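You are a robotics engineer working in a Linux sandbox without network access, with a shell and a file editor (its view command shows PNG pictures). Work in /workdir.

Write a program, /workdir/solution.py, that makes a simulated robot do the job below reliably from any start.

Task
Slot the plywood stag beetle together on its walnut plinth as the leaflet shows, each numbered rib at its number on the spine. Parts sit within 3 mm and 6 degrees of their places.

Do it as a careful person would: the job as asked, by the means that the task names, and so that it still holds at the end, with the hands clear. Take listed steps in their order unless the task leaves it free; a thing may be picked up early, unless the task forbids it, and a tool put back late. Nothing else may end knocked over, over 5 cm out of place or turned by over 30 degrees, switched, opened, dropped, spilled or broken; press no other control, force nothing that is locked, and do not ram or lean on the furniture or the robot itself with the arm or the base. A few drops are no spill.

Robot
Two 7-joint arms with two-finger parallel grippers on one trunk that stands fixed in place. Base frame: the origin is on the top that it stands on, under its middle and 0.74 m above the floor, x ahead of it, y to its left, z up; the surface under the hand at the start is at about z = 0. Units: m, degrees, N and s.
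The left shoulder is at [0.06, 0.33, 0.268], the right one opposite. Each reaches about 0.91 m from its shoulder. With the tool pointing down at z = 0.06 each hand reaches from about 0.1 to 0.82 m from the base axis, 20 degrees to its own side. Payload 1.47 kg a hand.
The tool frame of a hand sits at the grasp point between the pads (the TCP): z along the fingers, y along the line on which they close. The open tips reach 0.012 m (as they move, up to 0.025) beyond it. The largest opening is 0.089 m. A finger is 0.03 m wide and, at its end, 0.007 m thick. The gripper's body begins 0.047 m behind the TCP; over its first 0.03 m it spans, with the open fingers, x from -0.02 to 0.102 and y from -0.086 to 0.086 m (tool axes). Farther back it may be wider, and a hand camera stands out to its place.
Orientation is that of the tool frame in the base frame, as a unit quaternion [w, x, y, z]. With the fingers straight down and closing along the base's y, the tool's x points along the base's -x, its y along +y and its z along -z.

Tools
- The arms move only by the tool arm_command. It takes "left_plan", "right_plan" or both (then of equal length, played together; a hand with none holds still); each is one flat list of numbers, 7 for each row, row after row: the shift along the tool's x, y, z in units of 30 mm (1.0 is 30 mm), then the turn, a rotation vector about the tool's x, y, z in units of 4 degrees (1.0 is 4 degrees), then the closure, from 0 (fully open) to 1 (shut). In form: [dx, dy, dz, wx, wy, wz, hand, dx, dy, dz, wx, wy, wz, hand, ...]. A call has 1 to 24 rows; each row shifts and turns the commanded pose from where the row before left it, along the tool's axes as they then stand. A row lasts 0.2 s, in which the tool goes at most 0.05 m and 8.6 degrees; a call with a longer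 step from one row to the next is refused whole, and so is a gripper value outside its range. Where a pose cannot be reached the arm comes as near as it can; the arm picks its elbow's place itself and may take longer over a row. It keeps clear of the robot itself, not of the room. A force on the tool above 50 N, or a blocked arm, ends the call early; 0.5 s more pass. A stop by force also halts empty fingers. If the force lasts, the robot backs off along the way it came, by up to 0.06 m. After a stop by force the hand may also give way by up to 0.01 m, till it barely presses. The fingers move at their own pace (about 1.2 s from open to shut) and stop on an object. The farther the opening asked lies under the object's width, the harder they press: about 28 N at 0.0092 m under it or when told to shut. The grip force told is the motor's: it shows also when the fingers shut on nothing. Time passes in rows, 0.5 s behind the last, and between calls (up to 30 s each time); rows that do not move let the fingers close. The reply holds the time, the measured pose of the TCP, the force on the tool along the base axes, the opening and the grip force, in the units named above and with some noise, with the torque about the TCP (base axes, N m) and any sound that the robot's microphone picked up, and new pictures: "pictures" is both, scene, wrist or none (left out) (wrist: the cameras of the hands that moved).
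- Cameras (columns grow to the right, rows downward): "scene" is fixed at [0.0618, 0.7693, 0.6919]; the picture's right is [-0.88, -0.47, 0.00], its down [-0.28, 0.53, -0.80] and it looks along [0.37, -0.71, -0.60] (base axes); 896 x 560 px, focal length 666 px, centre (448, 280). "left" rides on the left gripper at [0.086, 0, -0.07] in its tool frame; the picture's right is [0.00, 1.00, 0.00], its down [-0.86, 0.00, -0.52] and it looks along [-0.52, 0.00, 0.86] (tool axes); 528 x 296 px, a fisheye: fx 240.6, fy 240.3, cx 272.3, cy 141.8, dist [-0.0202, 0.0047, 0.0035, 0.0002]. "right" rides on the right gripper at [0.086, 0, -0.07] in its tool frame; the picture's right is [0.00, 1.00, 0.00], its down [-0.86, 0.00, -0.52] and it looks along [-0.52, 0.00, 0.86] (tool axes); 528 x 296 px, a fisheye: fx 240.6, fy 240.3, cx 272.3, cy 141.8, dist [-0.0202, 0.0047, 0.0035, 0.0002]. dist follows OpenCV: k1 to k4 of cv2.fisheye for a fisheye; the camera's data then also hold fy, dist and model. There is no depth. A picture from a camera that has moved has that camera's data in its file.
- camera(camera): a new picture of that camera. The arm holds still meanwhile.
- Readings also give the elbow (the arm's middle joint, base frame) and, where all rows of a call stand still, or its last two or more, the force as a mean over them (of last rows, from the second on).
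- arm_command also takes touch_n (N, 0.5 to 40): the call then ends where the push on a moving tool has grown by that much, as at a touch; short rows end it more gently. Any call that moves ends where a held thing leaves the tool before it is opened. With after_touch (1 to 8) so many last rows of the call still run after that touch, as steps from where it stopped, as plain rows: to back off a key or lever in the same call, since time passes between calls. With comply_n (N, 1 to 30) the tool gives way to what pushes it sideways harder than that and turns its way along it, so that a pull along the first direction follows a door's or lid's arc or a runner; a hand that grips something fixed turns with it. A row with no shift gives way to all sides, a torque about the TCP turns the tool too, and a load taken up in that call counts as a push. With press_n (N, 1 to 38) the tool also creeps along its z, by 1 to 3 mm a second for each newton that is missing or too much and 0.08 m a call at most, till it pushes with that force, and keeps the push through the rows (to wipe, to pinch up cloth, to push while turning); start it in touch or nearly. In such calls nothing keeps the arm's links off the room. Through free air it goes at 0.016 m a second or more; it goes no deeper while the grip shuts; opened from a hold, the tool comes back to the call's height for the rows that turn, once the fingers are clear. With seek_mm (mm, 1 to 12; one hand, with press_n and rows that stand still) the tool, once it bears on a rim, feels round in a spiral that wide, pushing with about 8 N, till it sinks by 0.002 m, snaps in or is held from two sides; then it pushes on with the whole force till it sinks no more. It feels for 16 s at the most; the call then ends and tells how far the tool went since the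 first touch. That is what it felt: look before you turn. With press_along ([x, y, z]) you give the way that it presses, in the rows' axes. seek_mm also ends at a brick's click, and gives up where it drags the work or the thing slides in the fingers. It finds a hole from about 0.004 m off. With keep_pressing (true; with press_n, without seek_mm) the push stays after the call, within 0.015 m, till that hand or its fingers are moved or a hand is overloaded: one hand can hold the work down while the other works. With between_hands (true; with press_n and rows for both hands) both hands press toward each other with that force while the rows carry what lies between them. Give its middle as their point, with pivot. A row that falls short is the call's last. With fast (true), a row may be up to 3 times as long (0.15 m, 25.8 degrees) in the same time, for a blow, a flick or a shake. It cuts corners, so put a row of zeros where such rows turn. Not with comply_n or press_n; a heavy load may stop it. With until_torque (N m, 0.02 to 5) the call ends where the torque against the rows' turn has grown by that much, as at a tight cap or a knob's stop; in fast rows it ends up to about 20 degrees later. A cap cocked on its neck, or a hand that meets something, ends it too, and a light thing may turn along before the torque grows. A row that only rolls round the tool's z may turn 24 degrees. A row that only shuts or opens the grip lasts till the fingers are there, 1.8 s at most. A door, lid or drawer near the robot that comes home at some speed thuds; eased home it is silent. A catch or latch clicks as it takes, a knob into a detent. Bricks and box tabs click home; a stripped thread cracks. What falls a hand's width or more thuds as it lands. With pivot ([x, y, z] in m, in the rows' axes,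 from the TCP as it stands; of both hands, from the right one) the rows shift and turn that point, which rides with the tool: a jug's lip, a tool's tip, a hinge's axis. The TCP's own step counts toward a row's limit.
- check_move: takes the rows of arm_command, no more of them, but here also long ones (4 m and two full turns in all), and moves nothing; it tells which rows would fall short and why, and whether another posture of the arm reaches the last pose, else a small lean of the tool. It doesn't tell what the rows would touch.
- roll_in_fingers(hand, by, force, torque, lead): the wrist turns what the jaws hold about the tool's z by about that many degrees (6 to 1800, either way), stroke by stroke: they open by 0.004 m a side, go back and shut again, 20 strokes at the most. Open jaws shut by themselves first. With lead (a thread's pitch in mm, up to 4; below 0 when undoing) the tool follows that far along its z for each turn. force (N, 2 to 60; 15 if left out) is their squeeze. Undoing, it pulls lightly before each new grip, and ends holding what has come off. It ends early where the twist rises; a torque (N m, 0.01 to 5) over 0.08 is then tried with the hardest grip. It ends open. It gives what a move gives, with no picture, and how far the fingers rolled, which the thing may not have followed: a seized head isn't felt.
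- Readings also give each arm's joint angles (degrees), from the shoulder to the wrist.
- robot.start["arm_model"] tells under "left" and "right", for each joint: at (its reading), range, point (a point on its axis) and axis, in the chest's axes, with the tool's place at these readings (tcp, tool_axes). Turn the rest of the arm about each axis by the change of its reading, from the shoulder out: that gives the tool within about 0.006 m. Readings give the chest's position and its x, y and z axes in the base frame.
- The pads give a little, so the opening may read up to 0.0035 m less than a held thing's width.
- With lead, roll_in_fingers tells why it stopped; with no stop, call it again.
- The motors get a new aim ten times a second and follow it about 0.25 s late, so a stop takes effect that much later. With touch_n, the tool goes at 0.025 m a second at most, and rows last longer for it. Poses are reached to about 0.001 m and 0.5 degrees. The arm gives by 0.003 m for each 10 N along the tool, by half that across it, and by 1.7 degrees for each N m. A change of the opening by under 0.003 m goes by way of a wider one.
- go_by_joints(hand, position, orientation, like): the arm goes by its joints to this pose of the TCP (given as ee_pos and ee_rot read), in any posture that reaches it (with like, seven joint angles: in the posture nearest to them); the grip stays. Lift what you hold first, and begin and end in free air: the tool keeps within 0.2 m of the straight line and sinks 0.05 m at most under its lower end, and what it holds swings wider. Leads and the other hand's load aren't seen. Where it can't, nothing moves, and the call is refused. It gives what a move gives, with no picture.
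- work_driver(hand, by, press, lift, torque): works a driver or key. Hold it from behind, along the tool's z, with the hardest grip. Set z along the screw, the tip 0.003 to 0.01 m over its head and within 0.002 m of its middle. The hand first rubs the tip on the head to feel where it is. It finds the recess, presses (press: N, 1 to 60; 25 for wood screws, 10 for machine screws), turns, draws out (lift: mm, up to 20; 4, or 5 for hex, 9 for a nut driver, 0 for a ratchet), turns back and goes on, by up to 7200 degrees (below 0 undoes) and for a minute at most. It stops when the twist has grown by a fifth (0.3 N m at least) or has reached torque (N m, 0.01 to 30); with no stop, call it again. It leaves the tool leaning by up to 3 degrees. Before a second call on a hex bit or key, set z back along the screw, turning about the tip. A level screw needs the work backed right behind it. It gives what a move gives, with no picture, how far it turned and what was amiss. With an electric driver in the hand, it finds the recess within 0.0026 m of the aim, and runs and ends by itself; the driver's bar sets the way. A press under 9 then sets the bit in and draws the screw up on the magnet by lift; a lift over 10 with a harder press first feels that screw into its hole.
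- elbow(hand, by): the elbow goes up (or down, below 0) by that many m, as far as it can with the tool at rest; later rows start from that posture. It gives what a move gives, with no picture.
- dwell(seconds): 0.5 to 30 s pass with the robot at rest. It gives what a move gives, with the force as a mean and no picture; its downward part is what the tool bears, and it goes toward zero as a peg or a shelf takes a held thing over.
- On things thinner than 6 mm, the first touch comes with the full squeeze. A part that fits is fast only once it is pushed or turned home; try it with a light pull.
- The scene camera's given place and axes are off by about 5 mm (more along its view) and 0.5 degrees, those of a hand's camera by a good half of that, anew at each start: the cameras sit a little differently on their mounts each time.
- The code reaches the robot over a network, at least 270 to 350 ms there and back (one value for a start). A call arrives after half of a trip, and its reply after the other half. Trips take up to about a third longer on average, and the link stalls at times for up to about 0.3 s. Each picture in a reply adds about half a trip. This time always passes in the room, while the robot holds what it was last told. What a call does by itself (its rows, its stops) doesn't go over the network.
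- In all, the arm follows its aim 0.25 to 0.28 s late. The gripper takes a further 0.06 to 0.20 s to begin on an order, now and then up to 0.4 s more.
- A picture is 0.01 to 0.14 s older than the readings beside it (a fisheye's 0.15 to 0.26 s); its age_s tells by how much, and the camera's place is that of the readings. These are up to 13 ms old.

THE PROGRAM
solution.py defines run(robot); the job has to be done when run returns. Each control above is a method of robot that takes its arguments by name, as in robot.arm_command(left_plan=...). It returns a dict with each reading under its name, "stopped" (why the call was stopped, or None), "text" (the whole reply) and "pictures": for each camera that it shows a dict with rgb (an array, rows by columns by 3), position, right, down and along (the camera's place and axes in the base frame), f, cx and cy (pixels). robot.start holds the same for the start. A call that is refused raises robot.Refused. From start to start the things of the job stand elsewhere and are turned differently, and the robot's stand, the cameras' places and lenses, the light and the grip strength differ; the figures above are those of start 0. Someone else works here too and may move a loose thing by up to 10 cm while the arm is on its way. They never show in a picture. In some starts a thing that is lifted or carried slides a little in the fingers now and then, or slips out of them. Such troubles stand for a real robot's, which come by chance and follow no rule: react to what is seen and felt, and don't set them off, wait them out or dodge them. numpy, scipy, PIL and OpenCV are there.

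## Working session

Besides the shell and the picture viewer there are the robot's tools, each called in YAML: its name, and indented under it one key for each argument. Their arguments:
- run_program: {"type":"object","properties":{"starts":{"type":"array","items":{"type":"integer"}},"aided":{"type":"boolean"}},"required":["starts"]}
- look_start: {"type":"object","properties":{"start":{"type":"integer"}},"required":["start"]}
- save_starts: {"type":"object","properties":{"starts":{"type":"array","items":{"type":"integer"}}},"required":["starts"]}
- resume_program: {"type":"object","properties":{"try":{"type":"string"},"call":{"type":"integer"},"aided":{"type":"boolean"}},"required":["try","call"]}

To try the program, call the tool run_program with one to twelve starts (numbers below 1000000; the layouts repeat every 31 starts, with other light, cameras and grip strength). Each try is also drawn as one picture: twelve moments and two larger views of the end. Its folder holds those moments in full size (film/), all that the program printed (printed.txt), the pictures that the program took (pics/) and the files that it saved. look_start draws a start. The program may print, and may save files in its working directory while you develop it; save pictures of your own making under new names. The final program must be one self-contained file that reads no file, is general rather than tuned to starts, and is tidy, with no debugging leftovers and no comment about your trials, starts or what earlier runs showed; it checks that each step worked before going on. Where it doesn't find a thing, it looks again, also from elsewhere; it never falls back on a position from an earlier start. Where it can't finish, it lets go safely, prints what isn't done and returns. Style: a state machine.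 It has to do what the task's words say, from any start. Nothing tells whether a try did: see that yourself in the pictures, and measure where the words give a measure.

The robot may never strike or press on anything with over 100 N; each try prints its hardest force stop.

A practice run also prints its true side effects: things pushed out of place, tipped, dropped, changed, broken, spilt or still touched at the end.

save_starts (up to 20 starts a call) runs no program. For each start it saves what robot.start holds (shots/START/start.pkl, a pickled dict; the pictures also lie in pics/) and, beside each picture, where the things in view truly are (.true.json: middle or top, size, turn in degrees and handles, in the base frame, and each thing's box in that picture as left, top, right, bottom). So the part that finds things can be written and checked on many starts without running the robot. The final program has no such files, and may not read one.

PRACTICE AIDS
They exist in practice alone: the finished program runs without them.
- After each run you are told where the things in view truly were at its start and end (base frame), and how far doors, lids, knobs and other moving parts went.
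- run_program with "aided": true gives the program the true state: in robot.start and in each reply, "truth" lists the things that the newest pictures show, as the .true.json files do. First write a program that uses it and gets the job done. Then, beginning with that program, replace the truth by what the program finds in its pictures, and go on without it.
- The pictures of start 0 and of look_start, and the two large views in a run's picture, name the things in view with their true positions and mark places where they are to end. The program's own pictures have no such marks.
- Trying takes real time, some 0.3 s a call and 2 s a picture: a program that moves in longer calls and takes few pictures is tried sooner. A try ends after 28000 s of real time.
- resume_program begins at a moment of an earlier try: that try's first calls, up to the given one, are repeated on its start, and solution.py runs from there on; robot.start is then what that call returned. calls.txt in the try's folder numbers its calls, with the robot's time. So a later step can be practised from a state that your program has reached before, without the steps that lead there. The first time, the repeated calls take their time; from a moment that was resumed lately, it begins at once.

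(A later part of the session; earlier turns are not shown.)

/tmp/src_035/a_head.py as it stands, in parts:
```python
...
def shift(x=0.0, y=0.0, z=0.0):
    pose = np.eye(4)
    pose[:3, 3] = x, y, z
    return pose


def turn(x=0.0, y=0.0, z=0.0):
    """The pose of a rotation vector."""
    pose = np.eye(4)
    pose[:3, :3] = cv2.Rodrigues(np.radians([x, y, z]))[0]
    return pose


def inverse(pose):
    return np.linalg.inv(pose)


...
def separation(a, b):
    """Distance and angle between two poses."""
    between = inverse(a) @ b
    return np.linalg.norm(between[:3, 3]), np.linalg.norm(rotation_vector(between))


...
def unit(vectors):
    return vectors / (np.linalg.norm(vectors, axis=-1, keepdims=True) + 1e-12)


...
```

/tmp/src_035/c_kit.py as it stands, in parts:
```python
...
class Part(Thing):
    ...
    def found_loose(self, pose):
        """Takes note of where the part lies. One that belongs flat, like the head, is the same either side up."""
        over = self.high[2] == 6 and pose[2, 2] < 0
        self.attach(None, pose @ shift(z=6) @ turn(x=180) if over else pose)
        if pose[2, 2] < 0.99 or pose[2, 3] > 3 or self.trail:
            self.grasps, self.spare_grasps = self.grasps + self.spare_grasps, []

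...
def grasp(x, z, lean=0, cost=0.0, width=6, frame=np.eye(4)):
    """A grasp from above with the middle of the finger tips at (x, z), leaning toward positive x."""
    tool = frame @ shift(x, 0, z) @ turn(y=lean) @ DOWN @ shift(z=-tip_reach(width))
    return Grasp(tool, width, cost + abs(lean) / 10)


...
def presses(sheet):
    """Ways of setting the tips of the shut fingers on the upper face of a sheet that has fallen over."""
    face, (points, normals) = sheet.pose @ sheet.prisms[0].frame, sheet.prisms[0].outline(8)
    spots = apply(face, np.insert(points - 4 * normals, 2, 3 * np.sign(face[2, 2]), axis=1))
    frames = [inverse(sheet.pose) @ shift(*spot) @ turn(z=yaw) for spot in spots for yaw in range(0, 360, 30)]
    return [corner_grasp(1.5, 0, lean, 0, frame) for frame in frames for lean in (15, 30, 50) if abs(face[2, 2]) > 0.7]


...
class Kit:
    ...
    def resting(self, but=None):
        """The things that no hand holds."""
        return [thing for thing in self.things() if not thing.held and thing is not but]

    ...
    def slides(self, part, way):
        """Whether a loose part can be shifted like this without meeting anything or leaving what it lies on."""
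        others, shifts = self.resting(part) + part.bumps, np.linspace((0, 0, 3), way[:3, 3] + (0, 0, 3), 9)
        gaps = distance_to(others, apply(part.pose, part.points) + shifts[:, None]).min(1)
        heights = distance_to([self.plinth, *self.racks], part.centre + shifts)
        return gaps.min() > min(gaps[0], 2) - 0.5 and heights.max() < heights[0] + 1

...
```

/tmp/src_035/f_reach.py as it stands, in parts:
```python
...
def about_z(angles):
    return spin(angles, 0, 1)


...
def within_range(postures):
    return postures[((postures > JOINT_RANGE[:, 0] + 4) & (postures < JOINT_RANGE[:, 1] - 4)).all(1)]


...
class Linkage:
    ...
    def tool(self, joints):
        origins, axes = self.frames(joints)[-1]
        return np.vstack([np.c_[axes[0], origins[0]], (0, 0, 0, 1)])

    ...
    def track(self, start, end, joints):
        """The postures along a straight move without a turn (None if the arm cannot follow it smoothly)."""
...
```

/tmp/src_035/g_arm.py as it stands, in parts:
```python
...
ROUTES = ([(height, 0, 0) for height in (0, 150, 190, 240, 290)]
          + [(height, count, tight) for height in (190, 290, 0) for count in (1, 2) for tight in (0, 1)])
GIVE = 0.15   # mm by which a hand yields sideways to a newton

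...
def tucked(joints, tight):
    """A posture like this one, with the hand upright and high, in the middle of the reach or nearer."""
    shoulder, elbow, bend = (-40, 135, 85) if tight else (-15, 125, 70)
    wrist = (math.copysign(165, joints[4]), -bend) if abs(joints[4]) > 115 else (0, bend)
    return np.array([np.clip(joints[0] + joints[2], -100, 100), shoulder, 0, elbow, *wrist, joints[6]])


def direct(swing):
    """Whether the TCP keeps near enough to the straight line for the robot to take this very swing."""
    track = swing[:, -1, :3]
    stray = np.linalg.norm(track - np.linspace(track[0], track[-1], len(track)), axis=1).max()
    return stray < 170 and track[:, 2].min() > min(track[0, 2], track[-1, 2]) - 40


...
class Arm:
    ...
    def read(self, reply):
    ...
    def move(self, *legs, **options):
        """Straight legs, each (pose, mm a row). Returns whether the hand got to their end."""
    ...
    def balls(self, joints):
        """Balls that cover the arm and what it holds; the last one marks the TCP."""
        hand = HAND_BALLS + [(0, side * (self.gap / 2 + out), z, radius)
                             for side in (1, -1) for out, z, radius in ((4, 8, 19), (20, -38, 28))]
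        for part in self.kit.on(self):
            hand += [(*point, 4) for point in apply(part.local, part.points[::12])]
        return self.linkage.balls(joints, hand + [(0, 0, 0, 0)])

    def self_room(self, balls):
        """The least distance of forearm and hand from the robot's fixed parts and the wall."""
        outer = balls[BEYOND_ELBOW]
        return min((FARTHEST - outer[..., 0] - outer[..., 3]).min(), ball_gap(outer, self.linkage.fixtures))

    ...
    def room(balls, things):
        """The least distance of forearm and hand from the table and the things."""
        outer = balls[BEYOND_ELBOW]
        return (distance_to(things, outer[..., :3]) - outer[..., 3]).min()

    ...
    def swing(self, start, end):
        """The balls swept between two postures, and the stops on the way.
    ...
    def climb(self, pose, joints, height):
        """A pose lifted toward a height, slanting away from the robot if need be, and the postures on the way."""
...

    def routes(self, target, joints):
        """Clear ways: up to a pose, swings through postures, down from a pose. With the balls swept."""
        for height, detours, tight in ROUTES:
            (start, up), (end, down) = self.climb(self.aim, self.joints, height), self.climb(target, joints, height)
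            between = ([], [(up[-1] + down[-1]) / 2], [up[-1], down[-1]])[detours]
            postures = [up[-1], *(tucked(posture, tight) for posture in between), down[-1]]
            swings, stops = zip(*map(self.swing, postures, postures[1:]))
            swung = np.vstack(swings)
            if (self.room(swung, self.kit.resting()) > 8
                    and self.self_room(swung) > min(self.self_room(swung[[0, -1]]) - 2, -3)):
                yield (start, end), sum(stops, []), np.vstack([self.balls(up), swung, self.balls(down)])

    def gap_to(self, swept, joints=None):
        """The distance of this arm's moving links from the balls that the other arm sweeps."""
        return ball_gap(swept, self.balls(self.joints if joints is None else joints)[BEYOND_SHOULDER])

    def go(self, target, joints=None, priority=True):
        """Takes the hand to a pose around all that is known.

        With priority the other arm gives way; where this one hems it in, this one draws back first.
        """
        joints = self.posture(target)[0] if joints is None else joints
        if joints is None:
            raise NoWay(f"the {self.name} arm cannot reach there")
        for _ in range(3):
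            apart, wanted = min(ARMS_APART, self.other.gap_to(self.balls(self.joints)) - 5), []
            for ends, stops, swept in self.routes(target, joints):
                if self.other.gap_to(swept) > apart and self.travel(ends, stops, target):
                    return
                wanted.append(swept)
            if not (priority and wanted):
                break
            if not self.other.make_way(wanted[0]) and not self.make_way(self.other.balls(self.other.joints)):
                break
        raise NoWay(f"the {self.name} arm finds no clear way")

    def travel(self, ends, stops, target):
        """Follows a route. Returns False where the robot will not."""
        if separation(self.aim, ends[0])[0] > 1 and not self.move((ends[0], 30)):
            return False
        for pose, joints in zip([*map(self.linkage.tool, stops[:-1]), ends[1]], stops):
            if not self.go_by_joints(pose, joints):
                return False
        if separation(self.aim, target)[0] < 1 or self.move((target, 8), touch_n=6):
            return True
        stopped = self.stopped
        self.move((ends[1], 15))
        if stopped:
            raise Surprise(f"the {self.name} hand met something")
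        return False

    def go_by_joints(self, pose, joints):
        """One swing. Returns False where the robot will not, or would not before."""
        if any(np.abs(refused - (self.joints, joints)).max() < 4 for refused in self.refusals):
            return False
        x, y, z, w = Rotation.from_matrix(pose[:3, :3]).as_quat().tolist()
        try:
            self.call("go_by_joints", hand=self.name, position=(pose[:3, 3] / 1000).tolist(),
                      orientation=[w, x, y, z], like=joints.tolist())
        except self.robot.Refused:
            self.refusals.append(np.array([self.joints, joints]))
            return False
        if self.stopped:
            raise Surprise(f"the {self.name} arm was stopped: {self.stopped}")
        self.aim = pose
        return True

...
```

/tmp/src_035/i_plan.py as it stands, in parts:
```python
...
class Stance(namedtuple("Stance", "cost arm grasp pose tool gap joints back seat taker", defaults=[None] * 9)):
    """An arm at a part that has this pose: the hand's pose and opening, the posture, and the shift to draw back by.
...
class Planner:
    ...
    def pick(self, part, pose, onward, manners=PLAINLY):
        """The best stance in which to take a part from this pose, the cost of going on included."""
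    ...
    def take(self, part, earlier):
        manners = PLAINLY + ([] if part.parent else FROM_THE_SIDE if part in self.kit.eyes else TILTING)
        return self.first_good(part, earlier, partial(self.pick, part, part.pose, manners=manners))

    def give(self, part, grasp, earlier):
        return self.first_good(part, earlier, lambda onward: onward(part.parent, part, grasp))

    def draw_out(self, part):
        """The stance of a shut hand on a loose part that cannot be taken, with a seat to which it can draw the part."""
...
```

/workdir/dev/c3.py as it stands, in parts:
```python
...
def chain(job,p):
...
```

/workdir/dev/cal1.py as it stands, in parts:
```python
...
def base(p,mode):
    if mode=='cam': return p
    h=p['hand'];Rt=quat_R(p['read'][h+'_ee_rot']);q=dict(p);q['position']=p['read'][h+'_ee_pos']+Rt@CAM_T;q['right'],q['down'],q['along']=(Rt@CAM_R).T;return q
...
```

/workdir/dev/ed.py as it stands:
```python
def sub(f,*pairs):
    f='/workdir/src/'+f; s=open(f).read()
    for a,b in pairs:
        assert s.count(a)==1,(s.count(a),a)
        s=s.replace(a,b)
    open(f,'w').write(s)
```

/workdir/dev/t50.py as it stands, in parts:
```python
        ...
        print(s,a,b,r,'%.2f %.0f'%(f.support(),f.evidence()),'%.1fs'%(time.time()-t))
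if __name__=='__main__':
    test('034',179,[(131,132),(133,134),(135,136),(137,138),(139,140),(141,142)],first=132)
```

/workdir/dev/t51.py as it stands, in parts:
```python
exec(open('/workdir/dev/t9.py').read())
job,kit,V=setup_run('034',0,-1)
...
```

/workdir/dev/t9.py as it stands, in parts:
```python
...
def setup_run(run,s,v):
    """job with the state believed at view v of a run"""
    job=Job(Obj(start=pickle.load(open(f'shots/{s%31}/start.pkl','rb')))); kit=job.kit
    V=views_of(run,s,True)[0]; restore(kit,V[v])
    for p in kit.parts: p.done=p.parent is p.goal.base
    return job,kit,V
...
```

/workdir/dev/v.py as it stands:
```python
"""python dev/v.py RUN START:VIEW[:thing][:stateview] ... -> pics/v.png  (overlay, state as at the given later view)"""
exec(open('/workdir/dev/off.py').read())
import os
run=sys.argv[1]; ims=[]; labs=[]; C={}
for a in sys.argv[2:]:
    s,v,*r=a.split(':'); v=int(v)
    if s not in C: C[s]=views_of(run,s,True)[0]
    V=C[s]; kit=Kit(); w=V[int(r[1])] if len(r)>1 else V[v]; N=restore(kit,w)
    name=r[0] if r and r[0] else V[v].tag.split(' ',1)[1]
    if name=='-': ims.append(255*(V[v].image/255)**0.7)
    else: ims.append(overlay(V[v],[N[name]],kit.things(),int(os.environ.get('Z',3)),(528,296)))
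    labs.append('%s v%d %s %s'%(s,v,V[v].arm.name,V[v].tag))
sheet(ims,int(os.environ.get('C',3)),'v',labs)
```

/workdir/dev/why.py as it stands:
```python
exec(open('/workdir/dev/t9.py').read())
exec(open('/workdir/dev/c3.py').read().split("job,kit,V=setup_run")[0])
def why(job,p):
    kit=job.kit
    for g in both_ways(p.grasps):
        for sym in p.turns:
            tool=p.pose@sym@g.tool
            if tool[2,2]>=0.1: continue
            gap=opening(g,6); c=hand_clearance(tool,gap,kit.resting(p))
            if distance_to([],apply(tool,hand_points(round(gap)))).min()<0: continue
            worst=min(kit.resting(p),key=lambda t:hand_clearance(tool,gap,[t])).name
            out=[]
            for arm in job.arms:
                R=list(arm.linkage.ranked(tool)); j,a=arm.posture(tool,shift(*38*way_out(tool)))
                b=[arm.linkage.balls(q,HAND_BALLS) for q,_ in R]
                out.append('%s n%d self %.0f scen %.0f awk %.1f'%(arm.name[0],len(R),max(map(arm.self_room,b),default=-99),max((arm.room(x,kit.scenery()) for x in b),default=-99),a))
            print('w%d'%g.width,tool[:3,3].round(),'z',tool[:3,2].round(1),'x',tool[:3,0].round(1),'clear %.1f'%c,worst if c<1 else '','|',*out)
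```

```bash
cd /workdir; cat > dev/t52.py <<'E'
exec(open('/workdir/dev/t9.py').read())
def put(arm,j,gap):
    arm.joints=np.array(j,float); arm.pose=arm.aim=arm.linkage.tool(arm.joints); arm.gap=gap
def explain(arm,st):
    pose=st.back@st.tool; joints=arm.linkage.track(st.tool,pose,st.joints)[-1]
    print('stance %.1f'%st.cost,arm.name,st.tool[:3,3].round(),st.joints.round(),'hover',joints.round(),'from',arm.joints, st.seat and st.seat.base.name)
    for height, detours, tight in ROUTES:
        (start, up), (end, down) = arm.climb(arm.aim, arm.joints, height), arm.climb(pose, joints, height)
        between = ([], [(up[-1] + down[-1]) / 2], [up[-1], down[-1]])[detours]
        postures = [up[-1], *(tucked(posture, tight) for posture in between), down[-1]]
        swings, stops = zip(*map(arm.swing, postures, postures[1:]))
        print(height,detours,tight,'room',[int(arm.room(s,arm.kit.resting())) for s in swings],'self',[int(arm.self_room(s)) for s in swings],down[-1].round())
def case192():
    job,kit,V=setup_run('035',192,105); p=kit.eyes[0]; arm=job.arms[0]
    put(arm,[58,66,2,38,-2,76,-52],12.6); put(job.arms[1],[-44,-39,-1,134,0,85,0],60)
    st=job.planner.take(p,[]); print(st.cost,st.arm.name,st.joints.round()); p.parent,p.local=arm,inverse(st.grasp.tool)
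    return job,arm,job.planner.give(p,st.grasp,[])
def case202():
    job,kit,V=setup_run('035',202,123); p=kit.neck; p.trail=[1]; p.found_loose(shift(40.2,254.1,24)@turn(4,180,0))
    put(job.arms[0],[76,-67,2,170,5,88,14],20); put(job.arms[1],[-44,-39,-1,134,0,85,0],60)
    st=job.planner.take(p,[]); return job,st.arm,st
if __name__=='__main__':
    for c in (case192,case202): job,arm,st=c(); explain(arm,st)
E
python dev/t52.py; grep -v REFUSED runs/035_start197/log.txt | awk '/== approach right wing rail/{n++} n>=2' | grep -v "pictures\| go  at" | cut -c1-250 | grep -v "fit v1[12][0-9] .*\(plinth\|rack\)" | head -90
```

```text
16.368247431921453 left [ 58.  69.   0.  42.  -0.  69. -52.]
stance 5.5 left [ 66. -73. 115.] [120.  60. -13.  78. -33. 123. 148.] hover [121.  57. -14.  79. -33. 124. 147.] from [ 58.  66.   2.  38.  -2.  76. -52.] head
0 0 0 room [-12] self [-153] [121.  57. -14.  79. -33. 124. 147.]
150 0 0 room [-5] self [-152] [121.  57. -14.  77. -35. 126. 145.]
190 0 0 room [-4] self [-164] [121.  57. -15.  72. -38. 130. 140.]
240 0 0 room [1] self [-173] [121.  57. -15.  73. -37. 129. 141.]
290 0 0 room [-6] self [-153] [121.  57. -14.  75. -36. 128. 142.]
190 1 0 room [118, 43] self [47, -61] [121.  57. -15.  72. -38. 130. 140.]
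190 1 1 room [118, 57] self [76, -43] [121.  57. -15.  72. -38. 130. 140.]
190 2 0 room [118, 121, 48] self [154, -22, -58] [121.  57. -15.  72. -38. 130. 140.]
190 2 1 room [118, 199, 57] self [168, -6, -66] [121.  57. -15.  72. -38. 130. 140.]
290 1 0 room [92, 25] self [86, -71] [121.  57. -14.  75. -36. 128. 142.]
290 1 1 room [92, 35] self [86, -51] [121.  57. -14.  75. -36. 128. 142.]
290 2 0 room [92, 120, 31] self [86, -21, -61] [121.  57. -14.  75. -36. 128. 142.]
290 2 1 room [92, 199, 35] self [86, -6, -66] [121.  57. -14.  75. -36. 128. 142.]
0 1 0 room [55, -4] self [8, -47] [121.  57. -14.  79. -33. 124. 147.]
0 1 1 room [55, 1] self [54, -48] [121.  57. -14.  79. -33. 124. 147.]
0 2 0 room [55, 121, 0] self [114, -20, -65] [121.  57. -14.  79. -33. 124. 147.]
0 2 1 room [55, 199, 1] self [132, -6, -69] [121.  57. -14.  79. -33. 124. 147.]
stance 48.4 left [ 20. 251.  34.] [130.  20.  13. 152. 165. -42. -20.] hover [126.   8.  14. 152. 168. -53. -28.] from [ 76. -67.   2. 170.   5.  88.  14.] None
0 0 0 room [41] self [-83] [126.   8.  14. 152. 168. -53. -28.]
150 0 0 room [66] self [-61] [124.  -4.  14. 151. 171. -65. -35.]
190 0 0 room [75] self [-61] [122.  -1.  11. 140. 168. -73. -39.]
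240 0 0 room [112] self [-54] [121.  -3.  10. 132. 168. -82. -43.]
290 0 0 room [139] self [-56] [121.  -3.  10. 134. 168. -80. -42.]
190 1 0 room [75, 121] self [-32, -88] [122.  -1.  11. 140. 168. -73. -39.]
190 1 1 room [75, 123] self [-11, -92] [122.  -1.  11. 140. 168. -73. -39.]
190 2 0 room [75, 152, 131] self [15, -16, -84] [122.  -1.  11. 140. 168. -73. -39.]
190 2 1 room [75, 183, 131] self [15, 41, -36] [122.  -1.  11. 140. 168. -73. -39.]
290 1 0 room [155, 143] self [-27, -88] [121.  -3.  10. 134. 168. -80. -42.]
290 1 1 room [156, 144] self [-13, -92] [121.  -3.  10. 134. 168. -80. -42.]
290 2 0 room [154, 152, 149] self [34, -16, -86] [121.  -3.  10. 134. 168. -80. -42.]
290 2 1 room [156, 183, 155] self [34, 46, -43] [121.  -3.  10. 134. 168. -80. -42.]
0 1 0 room [66, 41] self [-33, -89] [126.   8.  14. 152. 168. -53. -28.]
0 1 1 room [66, 41] self [-4, -82] [126.   8.  14. 152. 168. -53. -28.]
0 2 0 room [66, 153, 44] self [13, -16, -85] [126.   8.  14. 152. 168. -53. -28.]
0 2 1 room [66, 182, 44] self [13, 41, -29] [126.   8.  14. 152. 168. -53. -28.]
== approach right wing rail
   #437 t=1123 r r1  at [ 326.5 -146.3  145.8] err [ 0.1 -0.1  0.2] F [ 0.2  0.2 -0. ] gap 54.1 
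     fit v117 0.78 | right wing rail [-0.6 -0.   0.7  0.   0.1  0. ] | right wing rail 65/81
== grip right wing rail
   #440 t=1133 r r13 {'touch_n': 4} at [ 317.4 -158.6   40.6] err [-0.2  0.3 -0.6] F [ 0.5  0.  -0.1] gap 54.1 
   #441 t=1135 r r1  at [ 317.1 -158.4   40.3] err [0. 0. 0.] F [-0.1  0.1  0.8] gap 0.1  stopped in row 1 (right hand): the held thing left the tool; the commanded pose is now the measured one
   #442 t=1137 r r1  at [ 316.7 -159.    40.3] err [-0.4 -0.6  0. ] F [0.3 0.1 0.6] gap 54.0 
   #443 t=1139 r r8  at [ 317.  -159.4  100.2] err [-0.6 -0.5 -1. ] F [-0.1  0.2 -0.4] gap 54.0 
== recover right wing rail
== survey right wing rail
   #470 t=1187 r r1  at [  89.  -728.4  290. ] err [-0.  -0.2  0. ] F [ 0.  -1.2 -0.5] gap 54.0 
   #474 t=1192 r r1  at [  86.6 -727.6  290.2] err [-0.8  0.7  0.2] F [0.  0.2 0.4] gap 54.0 
   #491 t=1215 r r1  at [  89.1 -727.9  291.1] err [-1.   0.2  1.1] F [-0.3 -0.8 -0.8] gap 54.0 
   #495 t=1220 r r1  at [  88.1 -728.   289.3] err [ 0.7  0.3 -0.7] F [ 0.1  0.2 -0.5] gap 54.0 
   #512 t=1242 r r1  at [  90.4 -728.4  288.9] err [-0.4 -0.4 -1.1] F [-0.1  0.9  0.1] gap 54.0 
   #516 t=1248 r r1  at [  87.7 -728.1  290.8] err [0.3 0.2 0.8] F [ 0.3  0.  -0.5] gap 54.0 
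     fit v130 0.40 | right wing rail [ 1.  -0.6 -2.4 -1.6 -0.3  0.2] | right wing rail 94/231
     fit v130 0.31 | right wing rail [ 0.1 -0.1  0.  -0.7 -0.  -0. ] | right wing rail 65/210
     settle v133 right wing rail 3 0.86 150 [ 363.5 -117.2   18. ] [-87.   8. -10.]
     settle v133 right wing rail 3 0.85 184 [ 363.1 -117.8   19. ] [-90.   8.  -8.]
     settle v136 right wing rail 3 0.84 116 [ 363.4 -117.9   17.9] [-89.   7.  -9.]
     settle v136 right wing rail 3 0.85 148 [ 363.2 -117.7   19. ] [-90.   8.  -8.]
== choose right wing rail
== approach right wing rail
     fit v137 0.90 | right wing rail [ 0.   0.   0.8 -0.   0.2 -0. ] | right wing rail 69/75
== grip right wing rail
   #548 t=1338 r r13 {'touch_n': 4} at [ 383.5 -100.1   41.4] err [-0.2  0.5  0.2] F [-0.4  0.8  0.7] gap 54.0 
   #549 t=1340 r r1  at [ 383.4 -100.    41.3] err [-0.3  0.6  0.1] F [ 0.   0.  -0.1] gap 39.8 
   #550 t=1342 r r8  at [ 382.9 -100.3  101.1] err [-0.8  0.3 -0.1] F [ 0.6  0.3 -0.7] gap 35.1 
== carry right wing rail
== hand_over right wing rail
     fit v139 0.07 | right wing rail [-0.  -0.1 -0.   0.   0.   0.1] | right wing rail 13/173
     fit v139 0.18 | right wing rail [ 0.4  2.4 -0.  -0.1 -0.  -1.6] | right wing rail 32/180
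     settle v139 right wing rail 2 0.11 -160 [344.   -1.1 256.7] [-44.  23. -53.]
     fit v139 0.15 | right wing rail [ 1.  -0.4 -0.   0.  -0.  -0.1] | right wing rail 20/133
   #555 t=1355 l r1  at [382.1  61.6 359.2] err [ 0.3 -0.3 -0. ] F [ 0.3 -0.1  0.2] gap 16.0 
   #557 t=1363 l r19 {'touch_n': 4} at [350.   43.4 303.9] err [-1.   0.2  1.3] F [0.6 0.7 0.6] gap 16.0 
   #558 t=1365 l r1  at [350.   43.4 304.1] err [0. 0. 0.] F [0.6 0.8 0.1] gap 0.0  stopped in row 1 (left hand): the held thing left the tool; the commanded pose is now the measured one
   #559 t=1366 l r1  at [350.   43.3 303.9] err [ 0.  -0.1 -0.2] F [0.3 0.1 0.1] gap 15.9 
   #560 t=1369 l r12  at [383.   98.5 365.5] err [ 0.2  0.2 -0.7] F [ 0.3  0.  -0.2] gap 15.9 
== recover right wing rail
== carry right wing rail
== hand_over right wing rail
     fit v141 0.14 | right wing rail [-0.   0.1  0.  -0.   0.  -0.2] | right wing rail 26/180
     fit v141 0.26 | right wing rail [-2.7  1.8 -0.   0.   0.1 -0.2] | right wing rail 49/183
     settle v141 right wing rail 2 0.33 -121 [336.4   2.4 259. ] [-45.  18.  -8.]
     fit v141 0.35 | right wing rail [-0.3 -0.1 -0.   0.1  0.  -0.2] | right wing rail 65/183
   #566 t=1388 l r19 {'touch_n': 4} at [327.8  43.2 303.8] err [0.4 0.3 1. ] F [0.  0.7 0. ] gap 15.9 
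   #567 t=1390 l r1  at [327.6  43.1 303.9] err [0.2 0.2 1.1] F [-0.4  0.5  0.1] gap 0.0 
   #568 t=1391 l r1  at [327.6  43.2 303.9] err [0.2 0.3 1.1] F [ 0.  -0.1  0.2] gap 16.0 
   #569 t=1394 l r12  at [327.3 108.3 367.1] err [-0.1  1.8  0.6] F [ 0.   0.4 -0.6] gap 16.0 
== recover right wing rail
== carry right wing rail
== hand_over right wing rail
   #570 t=1398 r r1  at [362.3  -6.2 290.2] err [-0.3  0.1  0.2] F [ 0.2  0.2 -1.6] gap 35.0 
     fit v143 0.18 | right wing rail [-0.  -0.   0.   0.  -0.  -0.1] | right wing rail 32/175
     fit v143 0.28 | right wing rail [-1.1  2.1 -0.  -0.   0.  -1.1] | right wing rail 53/184
     settle v143 right wing rail 2 0.34 -104 [337.6   0.3 257.6] [-32. -29.  -4.]
     fit v143 0.31 | right wing rail [ 0.1  0.1 -0.   0.  -0.   0.3] | right wing rail 52/164
   #577 t=1422 l r19 {'touch_n': 4} at [288.2  19.5 288. ] err [-0.2  0.1  0.6] F [-0.4 -0.2  0. ] gap 16.0 
   #578 t=1423 l r1  at [288.1  19.7 288.4] err [-0.3  0.3  1. ] F [-0.4  0.5  0.2] gap 0.1 
   #579 t=1425 l r1  at [288.1  19.7 288.2] err [-0.3  0.3  0.8] F [-0.3 -0.1  0.3] gap 16.0 
   #580 t=1428 l r12  at [224.3  55.8 341. ] err [-0.6 -0.5  1.5] F [0.7 0.  1.2] gap 16.0 
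== recover right wing rail
== carry right wing rail
== hand_over right wing rail
     fit v145 0.11 | right wing rail [-0.   0.1 -0.   0.  -0.  -0. ] | right wing rail 19/177
     fit v145 0.26 | right wing rail [-1.2  2.  -0.   0.   0.  -1.5] | right wing rail 50/187
     settle v145 right wing rail 2 0.21 -150 [338.7   4.1 256.6] [-44. -10. -62.]
     fit v145 0.20 | right wing rail [ 0.5 -0.5  0.  -0.  -0.   1. ] | right wing rail 32/158
   #588 t=1456 l r19 {'touch_n': 4} at [331.4  55.4 287.5] err [-0.4  1.  -0.1] F [ 0.1 -0.2 -0.2] gap 16.0 
   #589 t=1458 l r1  at [331.2  55.4 287.3] err [-0.6  1.  -0.3] F [-0.   0.4  0.1] gap 0.1 
   #590 t=1459 l r1  at [331.1  55.4 287.2] err [-0.7  1.  -0.4] F [0.3 0.2 0.2] gap 16.1 
   #591 t=1462 l r12  at [331.4 128.7 340.3] err [-0.6  0.9  0.6] F [ 0.5 -0.8 -0.2] gap 16.1 
== recover right wing rail
== carry right wing rail
== hand_over right wing rail
     fit v147 0.27 | right wing rail [ 0.1 -0.2 -0.  -0.  -0.   0.5] | right wing rail 37/134
     fit v147 0.35 | right wing rail [ 0.9 -0.1 -0.  -0.1 -0.   1.7] | right wing rail 50/142
     settle v147 right wing rail 2 0.36 -83 [336.4   1.5 258.8] [-68.  21.  -6.]
     fit v147 0.35 | right wing rail [-0.5 -0.2 -0.   0.   0.  -0.3] | right wing rail 51/143
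   #597 t=1483 l r19 {'touch_n': 4} at [326.7  58.9 280.9] err [-0.8  1.7  0.6] F [-0.5  0.  -0.3] gap 16.1 
   #598 t=1485 l r1  at [326.8  59.  280.9] err [-0.7  1.8  0.6] F [0.  0.  0.1] gap 0.0 
   #599 t=1486 l r1  at [326.8  59.1 280.9] err [-0.7  1.9  0.6] F [-0.1 -0.  -0.2] gap 16.3 
   #600 t=1490 l r12  at [327.3 143.2 311.3] err [-0.2  1.4  0.2] F [-0.7  0.1 -0.4] gap 16.3 
== recover right wing rail
== carry right wing rail
== hand_over right wing rail
     fit v149 0.21 | right wing rail [ 0.  -0.2 -0.  -0.  -0.   0.3] | right wing rail 32/154
     fit v149 0.27 | right wing rail [-2.3 -0.   0.   0.   0.   2.5] | right wing rail 43/157
```

```bash
cd /workdir; Z=2 python dev/v.py 035 "197:117:right wing rail" "197:137:right wing rail" 197:138:- 197:139:- "201:225:rib 5" "201:226:rib 5"; grep -n "settle.*rib 5" runs/035_start201/log.txt | head -8;  sed -n '/^def dome/,/^$/p;/^def hand_boxes/,/^$/p;/^def tip_reach/,/^$/p' src/*.py; sed -n '/^def levelled/,/^class/p' src/e_survey.py
```

```text
502:     settle v92 rib 5 3 0.94 566 [413.6 344.4   2.7] [-26. -71. 123.]
509:     settle v95 rib 5 3 0.96 606 [413.5 344.4   2.5] [ 57. -21. -38.]
552:     settle v111 rib 5 3 0.95 530 [413.5 344.1   2.7] [-26. -70. 123.]
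559:     settle v114 rib 5 3 0.94 564 [413.5 344.3   2.5] [ 57. -21. -37.]
669:     settle v130 rib 5 3 0.94 578 [413.5 344.3   2.6] [-26. -70. 123.]
713:     settle v146 rib 5 3 0.95 581 [413.6 344.2   2.4] [-26. -70. 123.]
825:     settle v162 rib 5 3 0.96 588 [413.4 344.2   2.4] [ 57. -21. -37.]
869:     settle v178 rib 5 3 0.94 571 [413.5 344.4   2.3] [-26. -70. 123.]
def dome(width, height, base):
    angles = np.radians(np.linspace(180, 0, 21))
    return np.c_[width / 2 * np.cos(angles), base + (height - base) * np.sin(angles)]

def tip_reach(gap):
    """How far the finger tips reach beyond the TCP at an opening."""
    return math.sqrt(55 ** 2 - (gap / 2 - 9) ** 2) - 30

def hand_boxes(gap):
    """The hand as boxes (low corner, high corner) in the tool frame, at an opening."""
    inner, tip = gap / 2, tip_reach(gap)
    finger = [((-16, inner, tip - 7), (16, inner + 7, tip)),
              ((-16, inner, tip - 38), (16, inner + 11, tip - 7)),
              ((-19, inner, tip - 53), (19, inner + 22, tip - 38)),
              ((-20, inner / 2, -80), (20, min(inner + 49, 86), tip - 53))]
    other = [((low[0], -high[1], low[2]), (high[0], -low[1], high[2])) for low, high in finger]
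    body = [((-23, -45, -77), (24, 45, -47)), ((-38, -52, -160), (38, 52, -77)),
            ((-60, -25, -120), (-38, 25, -85)), ((38, -16, -150), (106, 16, -72))]
    return np.array(finger + other + body, float)

def levelled(part):
    """The nearest pose in which a part would stand or lie squarely on the table, a rack or the plinth."""
    axis, middle = np.abs(part.pose[2, :3]).argmax(), shift(*part.centre)
    up = part.pose[:3, axis] * np.sign(part.pose[2, axis])
    pose = middle @ turn(*np.degrees(np.cross(up, (0, 0, 1)))) @ inverse(middle) @ part.pose
    return shift(z=min(np.subtract([*LEVELS.values()], apply(pose, part.points)[:, 2].min()), key=abs)) @ poseTraceback (most recent call last):
  File "/workdir/dev/v.py", line 11, in <module>
    else: ims.append(overlay(V[v],[N[name]],kit.things(),int(os.environ.get('Z',3)),(528,296)))
                     ~~~~~~~^^^^^^^^^^^^^^^^^^^^^^^^^^^^^^^^^^^^^^^^^^^^^^^^^^^^^^^^^^^^^^^^^^
  File "<string>", line 31, in overlay
  File "/workdir/src/d_vision.py", line 105, in __init__
    contour, tangents = thing.contour(apply(inverse(thing.pose), view.pose[:3, 3]))
                                                    ^^^^^^^^^^
  File "/workdir/src/b_shapes.py", line 94, in pose
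    return self.local if self.parent is None else self.parent.pose @ self.local
                                                  ~~~~~~~~~~~~~~~~~^~~~~~~~~~~~
ValueError: matmul: Input operand 1 does not have enough dimensions (has 0, gufunc core with signature (n?,k),(k,m?)->(n?,m?) requires 1)
```

View /workdir/pics/v.png

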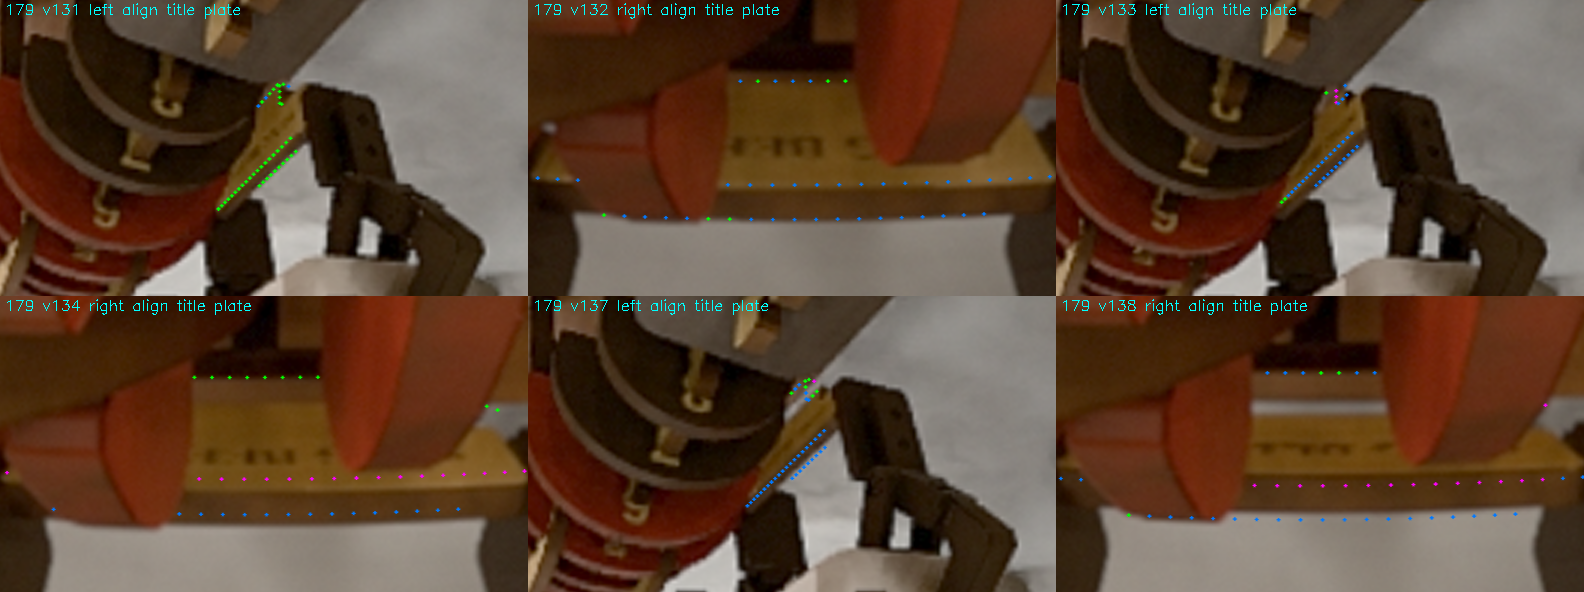

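```bash
cd /workdir; Z=2 python dev/v.py 035 "197:117:right wing rail" "197:137:right wing rail" 197:138:- 197:139:- "201:93:rib 5:96" "201:95:rib 5:96" 2>&1 | tail -1;  Z=2 python dev/v.py 035 "197:117:right wing rail" "197:137:right wing rail" 197:138:- 197:139:- 201:93:- 201:95:-
```

```text
numpy.linalg.LinAlgError: 0-dimensional array given. Array must be at least two-dimensional
```

View /workdir/pics/v.png

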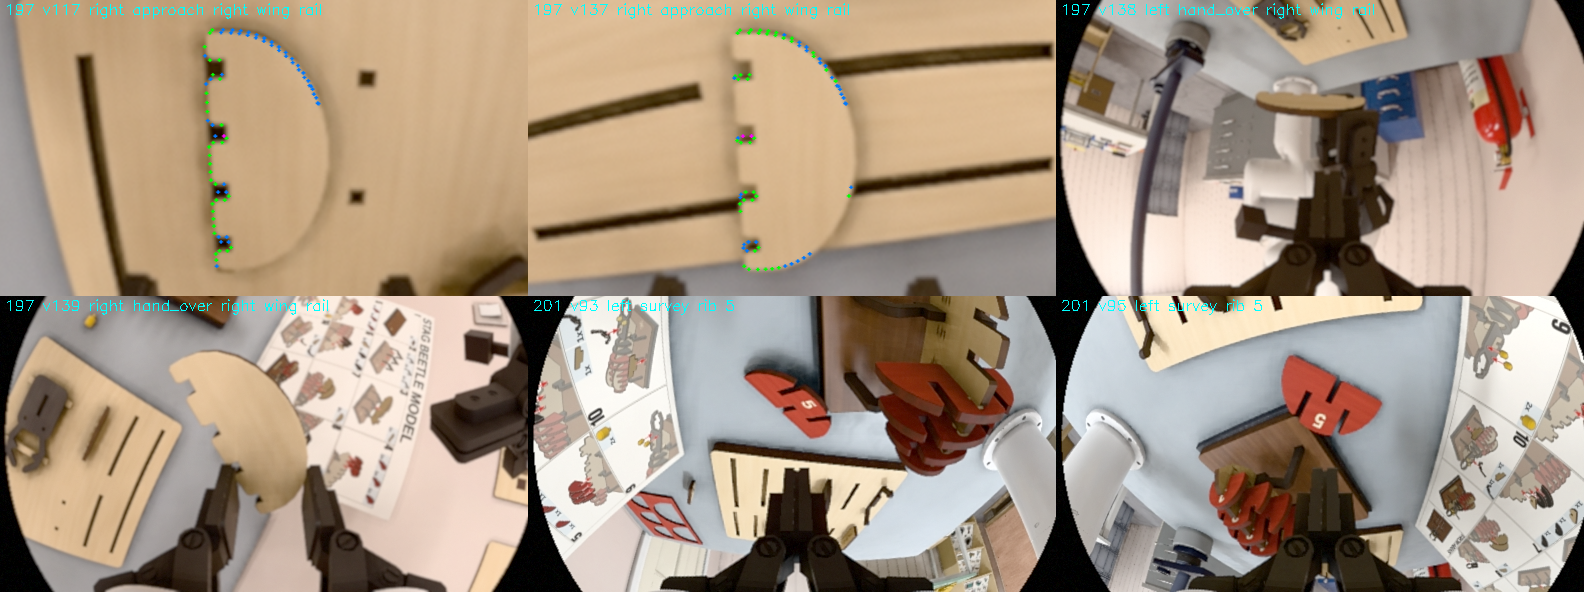

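```bash
cd /workdir; cat dev/mc.py; cat > dev/t53.py <<'E'
exec(open('/workdir/dev/why.py').read())
job,kit,V=setup_run('035',201,95); p=kit.parts[8]; p.trail=[1]; p.found_loose(shift(413.5,344.4,2.5)@turn(57,-21,-38)); P=job.planner
print(p.name,p.pose); why(job,p)
t=time.time(); print(P.take(p,[]).cost,time.time()-t)
ways = [shift(*distance * about_z(azimuth)[:, 0]) for distance in (20, 45, 80) for azimuth in range(0, 360, 30)]
print([(w[:2,3].round().tolist(),round(P.pick(p,w@p.pose,lambda *_:Stance(0)).cost,1)) for w in ways if kit.slides(p,w)])
print(len(presses(p)))
t=time.time(); st=P.draw_out(p); print(st.cost,time.time()-t, st and (st.seat.pose-st.pose)[:3,3])
E
python dev/t53.py
```

```text
"""python dev/mc.py SEED N : flat drops near the pick spot / along the way; is there a plan?"""
exec(open('/workdir/dev/why.py').read())
def case(seed):
    r=np.random.default_rng(seed); s=int(r.integers(31)); job,kit=setup(s)
    k=int(r.choice([i for i,p in enumerate(kit.parts) if not p.glossy])); p=kit.parts[k]
    if s==7: kit.plinth.local=shift(0,-26)@kit.plinth.local
    for q in kit.parts[:k]: q.sit(q.goal)
    a,b=p.centre[:2],apply(p.goal.pose,p.middle)[:2]; p.lose()
    for _ in range(2000):
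        c=a+(b-a)*(r.random()*0.6 if r.random()<0.4 else 0)+r.normal(0,45,2)
        flat=(turn(x=90*r.choice((1,-1))) if p is not kit.head else np.eye(4))@shift(*-p.middle)
        T=shift(*c,3)@turn(z=r.uniform(0,360))@flat
        for slab in (*kit.racks,kit.plinth):
            if (np.abs(apply(inverse(slab.pose),(*c,0))[:2])<slab.high[:2]-6).all(): T=shift(z=slab.high[2])@T
        fill=np.vstack([p.points,(p.points+p.middle)/2])
        if distance_to(kit.things(),apply(shift(z=0.5)@T,fill)).min()>0.3 and min(np.linalg.norm(apply(T,p.points)[:,:2]-f,axis=1).min() for f in (*FEET,(0,0)))>64: break
    p.found_loose(T); return s,job,kit,p
def solve(job,kit,p):
    st=job.planner.take(p,[])
    if st: return 'ok w%d c%.0f'%(st.grasp.width,st.cost)
    near=kit.around(p)
    for q in near: q.local=None
    st=job.planner.take(p,[]) if near else st
    if st: return 'after %d'%len(near)
    st=job.planner.draw_out(p)
    if not st: return 'NONE'
    d=(st.seat.pose-p.pose)[:2,3]; p.local=st.seat.pose; t=job.planner.take(p,[])
    return 'drawn %s lean %.0f c%.0f -> c%.0f'%(d.round(),math.degrees(math.acos(-st.tool[2,2])),st.cost,t.cost)
if __name__=='__main__' and len(sys.argv)>1:
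    for seed in eval(sys.argv[1]):
        t0=time.time(); s,job,kit,p=case(seed); print(seed,s,p.name,p.centre.round(),solve(job,kit,p),'%.0fs'%(time.time()-t0),flush=True)
rib 5 [[  0.75   0.34  -0.57 413.5 ]
 [ -0.66   0.37  -0.65 344.4 ]
 [ -0.01   0.86   0.51   2.5 ]
 [  0.     0.     0.     1.  ]]
w6 [377. 302.  35.] z [ 0.6  0.6 -0.5] x [-0.7  0.7  0. ] clear -6.0 spine | l n5 self 104 scen 23 awk 0.8 r n5 self 68 scen 23 awk 0.2
w6 [377. 302.  35.] z [ 0.6  0.6 -0.5] x [ 0.7 -0.7 -0. ] clear -6.0 spine | l n5 self 104 scen 23 awk 0.8 r n5 self 90 scen 23 awk 0.2
w6 [377. 302.  35.] z [ 0.6  0.6 -0.5] x [ 0.7 -0.7 -0. ] clear -6.0 spine | l n5 self 104 scen 23 awk 0.8 r n5 self 90 scen 23 awk 0.2
w6 [377. 302.  35.] z [ 0.6  0.6 -0.5] x [-0.7  0.7  0. ] clear -6.0 spine | l n5 self 104 scen 23 awk 0.8 r n5 self 68 scen 23 awk 0.2
inf 4.40790319442749
[([20.0, 0.0], inf), ([17.0, 10.0], inf), ([10.0, 17.0], inf), ([0.0, 20.0], inf), ([-10.0, 17.0], inf), ([-17.0, 10.0], inf), ([17.0, -10.0], inf), ([45.0, 0.0], inf), ([39.0, 22.0], inf), ([39.0, -23.0], inf), ([69.0, -40.0], inf)]
288
inf 8.092095851898193 Stance(cost=inf, arm=None, grasp=None, pose=None, tool=None, gap=None, joints=None, back=None, seat=None, taker=None)
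```

```bash
cd /workdir; python - <<'E'
exec(open('/workdir/dev/ed.py').read())
s=open('src/g_arm.py').read()
a=s.index("    def routes(self"); b=s.index("    def gap_to(")
s=s[:a]+'''    def sweep(self, *postures):
        """The balls swept on the way through postures, and the stops on it (none if the way is barred)."""
        swings, stops = zip(*map(self.swing, postures, postures[1:]))
        swept, stops = np.vstack(swings), sum(stops, [])
        barred = (any(np.abs(refused - pair).max() < 4 for refused in self.refusals for pair in zip([postures[0], *stops], stops))
                  or self.self_room(swept) < min(self.self_room(swept[[0, -1]]) - 2, -3)
                  or self.room(swept, self.kit.resting()) < 8)
        return swept, [] if barred else stops

    def wander(self, start, end):
        """Postures that link two others, if paths that are grown from both in random steps come to meet."""
        random, trees = np.random.default_rng(len(self.refusals)), ([[start]], [[end]])
        marks = [start, end, *detour(2, True, start, end)]
        for grown in (0, 1) * 500:
            wish = random.uniform(np.min(marks, axis=0) - 30, np.max(marks, axis=0) + 30)
            path = min(trees[grown], key=lambda path: math.dist(path[-1], wish))
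            tip = path[-1] + random.uniform(15, 90) * unit(wish - path[-1])
            if len(within_range(tip[None])) and self.self_room(self.balls(tip)) > 10 and self.sweep(path[-1], tip)[1]:
                trees[grown].append([*path, tip])
                out, home = (min(tree, key=lambda path: math.dist(path[-1], tip)) for tree in trees)
                if self.sweep(*out, *home[::-1])[1]:
                    return self.shortened(out + home[::-1])[1:-1]
        return []

    def shortened(self, postures):
        """A way through postures without those that can be skipped."""
        for k in range(len(postures) - 1, 0, -1):
            if k == 1 or self.sweep(postures[0], postures[k])[1]:
                return [postures[0], *self.shortened(postures[k:])]
        return postures

    def route(self, target, joints, height, between):
        """A clear way, if this is one: up to a pose, through the postures that between gives, down from a pose."""
        (start, up), (end, down) = self.climb(self.aim, self.joints, height), self.climb(target, joints, height)
        swept, stops = self.sweep(up[-1], *between(up[-1], down[-1]), down[-1])
        return stops and Route(start, stops, end, np.vstack([self.balls(up), swept, self.balls(down)]))

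    def routes(self, target, joints):
        """The plain ways to a pose, or else a winding one."""
        plain = filter(None, (self.route(target, joints, height, partial(detour, *kind)) for height, *kind in ROUTES))
        first = next(plain, None) or self.route(target, joints, 150, self.wander)
        return filter(None, itertools.chain([first], plain))

'''+s[b:]
open('src/g_arm.py','w').write(s)
sub('g_arm.py',
('''GIVE = 0.15 ''','''Route = namedtuple("Route", "start stops end swept")
GIVE = 0.15 '''),
('''def direct(swing):''','''def detour(count, tight, start, end):
    """Up to two tucked postures between two others."""
    return [tucked(posture, tight) for posture in ([], [(start + end) / 2], [start, end])[count]]


def direct(swing):'''),
('''            for ends, stops, swept in self.routes(target, joints):
                if self.other.gap_to(swept) > apart and self.travel(ends, stops, target):
                    return
                wanted.append(swept)
''','''            for route in self.routes(target, joints):
                if self.other.gap_to(route.swept) > apart and self.travel(route, target):
                    return
                wanted.append(route.swept)
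'''),
('''    def travel(self, ends, stops, target):''','''    def travel(self, route, target):'''),
('''separation(self.aim, ends[0])[0] > 1 and not self.move((ends[0], 30))''','''separation(self.aim, route.start)[0] > 1 and not self.move((route.start, 30))'''),
('''zip([*map(self.linkage.tool, stops[:-1]), ends[1]], stops)''','''zip([*map(self.linkage.tool, route.stops[:-1]), route.end], route.stops)'''),
('''self.move((ends[1], 15))''','''self.move((route.end, 15))'''),
('''        """One swing. Returns False where the robot will not, or would not before."""
        if any(np.abs(refused - (self.joints, joints)).max() < 4 for refused in self.refusals):
            return False
''','''        """One swing. Returns False where the robot will not."""
'''))
E
cat > dev/t54.py <<'E'
__name__='x'
exec(open('/workdir/dev/t52.py').read())
def case0():
    job,kit,V=setup_run('034',0,-1); p=kit.eyes[0]; p.trail=[1];p.found_loose(p.pose)
    put(job.arms[1],[-43,-35,-1,131,-1,84,-100],20)
    st=job.planner.take(p,[]); return job,st.arm,st
for c in (case192,case202,case0):
    job,arm,st=c(); pose=st.back@st.tool; joints=arm.linkage.track(st.tool,pose,st.joints)[-1]
    for k in range(4):
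        arm.refusals=[np.full((2,7),999.)]*k
        t=time.time(); r=arm.route(pose,joints,150,arm.wander); print(c.__name__,'%.1fs'%(time.time()-t), r and (len(r.stops),arm.self_room(r.swept).round(),r.swept[...,:3].min((0,1)).round(),r.swept[...,:3].max((0,1)).round()))
        if r and k==0: print(np.array(r.stops).round())
E
python dev/t54.py; grep -h REFUSED runs/035_*/log.txt | cut -c1-200 | sort | uniq -c | sort -rn | head -5; grep -c REFUSED runs/035_*/log.txt
```

```text
16.368247431921453 left [ 58.  69.   0.  42.  -0.  69. -52.]
case192 0.6s (7, np.float64(4.0), array([-360., -367.,   49.]), array([474., 658., 882.]))
[[ 58.  -0.  -7.  65.   8. 107.  -8.]
 [ 94. -32.   7.  65.   4. 126. -32.]
 [130. -65.  21.  64.  -0. 145. -57.]
 [128.  -6.  15.  68. -11. 124.   8.]
 [126.  52.   9.  71. -23. 104.  73.]
 [124.  45.   5.  74. -25. 120. 141.]
 [121.  57. -14.  77. -35. 126. 145.]]
case192 0.9s (5, np.float64(4.0), array([-505., -419.,   60.]), array([ 474.,  406., 1094.]))
case192 1.8s (6, np.float64(-2.0), array([-335., -395.,   60.]), array([ 474.,  601., 1081.]))
case192 0.7s (6, np.float64(4.0), array([-399., -367.,   60.]), array([474., 512., 767.]))
case202 0.1s (4, np.float64(6.0), array([-314.,   26.,   80.]), array([122., 616., 565.]))
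[[ 98. -83.  35. 161. -22.  69.  37.]
 [121. -12.  27. 153. 127.  15.   8.]
 [123.  -8.  20. 152. 149. -25. -13.]
 [124.  -4.  14. 151. 171. -65. -35.]]
case202 0.1s (3, np.float64(-1.0), array([-154.,  -46.,   82.]), array([310., 572., 590.]))
case202 0.0s (3, np.float64(-1.0), array([-154., -115.,   82.]), array([378., 572., 565.]))
case202 0.1s (3, np.float64(-0.0), array([-154.,  -68.,   82.]), array([291., 572., 565.]))
case0 0.1s (3, np.float64(15.0), array([ -32., -557.,  111.]), array([ 544., -144.,  598.]))
[[  5.  -0.  14. 164.  62. -48. -37.]
 [ -1.  37.  90. 171. 128. -88.   6.]
 [  9.  40. 103. 171. 118. -88.   5.]]
case0 0.2s (5, np.float64(14.0), array([ -41., -557.,   50.]), array([452., 177., 598.]))
case0 0.1s (3, np.float64(35.0), array([ -44., -557.,  115.]), array([509.,  69., 598.]))
case0 0.1s (4, np.float64(7.0), array([ -54., -557.,   35.]), array([589.,  94., 598.]))
     10    REFUSED go_by_joints it found no way there; nothing moved {'hand': 'right', 'position': [0.09745198643749177, -0.49691220460463154, 0.3319617832082516], 'orientation': [0.11435274934568505, 0.80270
      6    REFUSED go_by_joints it found no way there; nothing moved {'hand': 'left', 'position': [0.10504525256705796, 0.5111620713620462, 0.3319617832082516], 'orientation': [-0.11435274934568504, 0.8027073
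      5    REFUSED go_by_joints it found no way there; nothing moved {'hand': 'right', 'position': [0.09559245510247599, 0.11458974490942658, 0.19], 'orientation': [-0.00048031015914338707, 0.9893844442514492
      3    REFUSED go_by_joints it found no way there; nothing moved {'hand': 'right', 'position': [0.18998217462524739, 0.2126628204741695, 0.20592144967915077], 'orientation': [-0.09687970030257158, 0.77548
      2    REFUSED go_by_joints it found no way there; nothing moved {'hand': 'left', 'position': [0.18642871095977095, 0.28672545580389563, 0.25573118458373806], 'orientation': [0.08865381234501253, 0.813769
runs/035_start191/log.txt:0
runs/035_start192/log.txt:0
runs/035_start193/log.txt:8
runs/035_start194/log.txt:0
runs/035_start195/log.txt:0
runs/035_start196/log.txt:7
runs/035_start197/log.txt:6
runs/035_start198/log.txt:0
runs/035_start199/log.txt:3
runs/035_start200/log.txt:0
runs/035_start201/log.txt:11
runs/035_start202/log.txt:7
```

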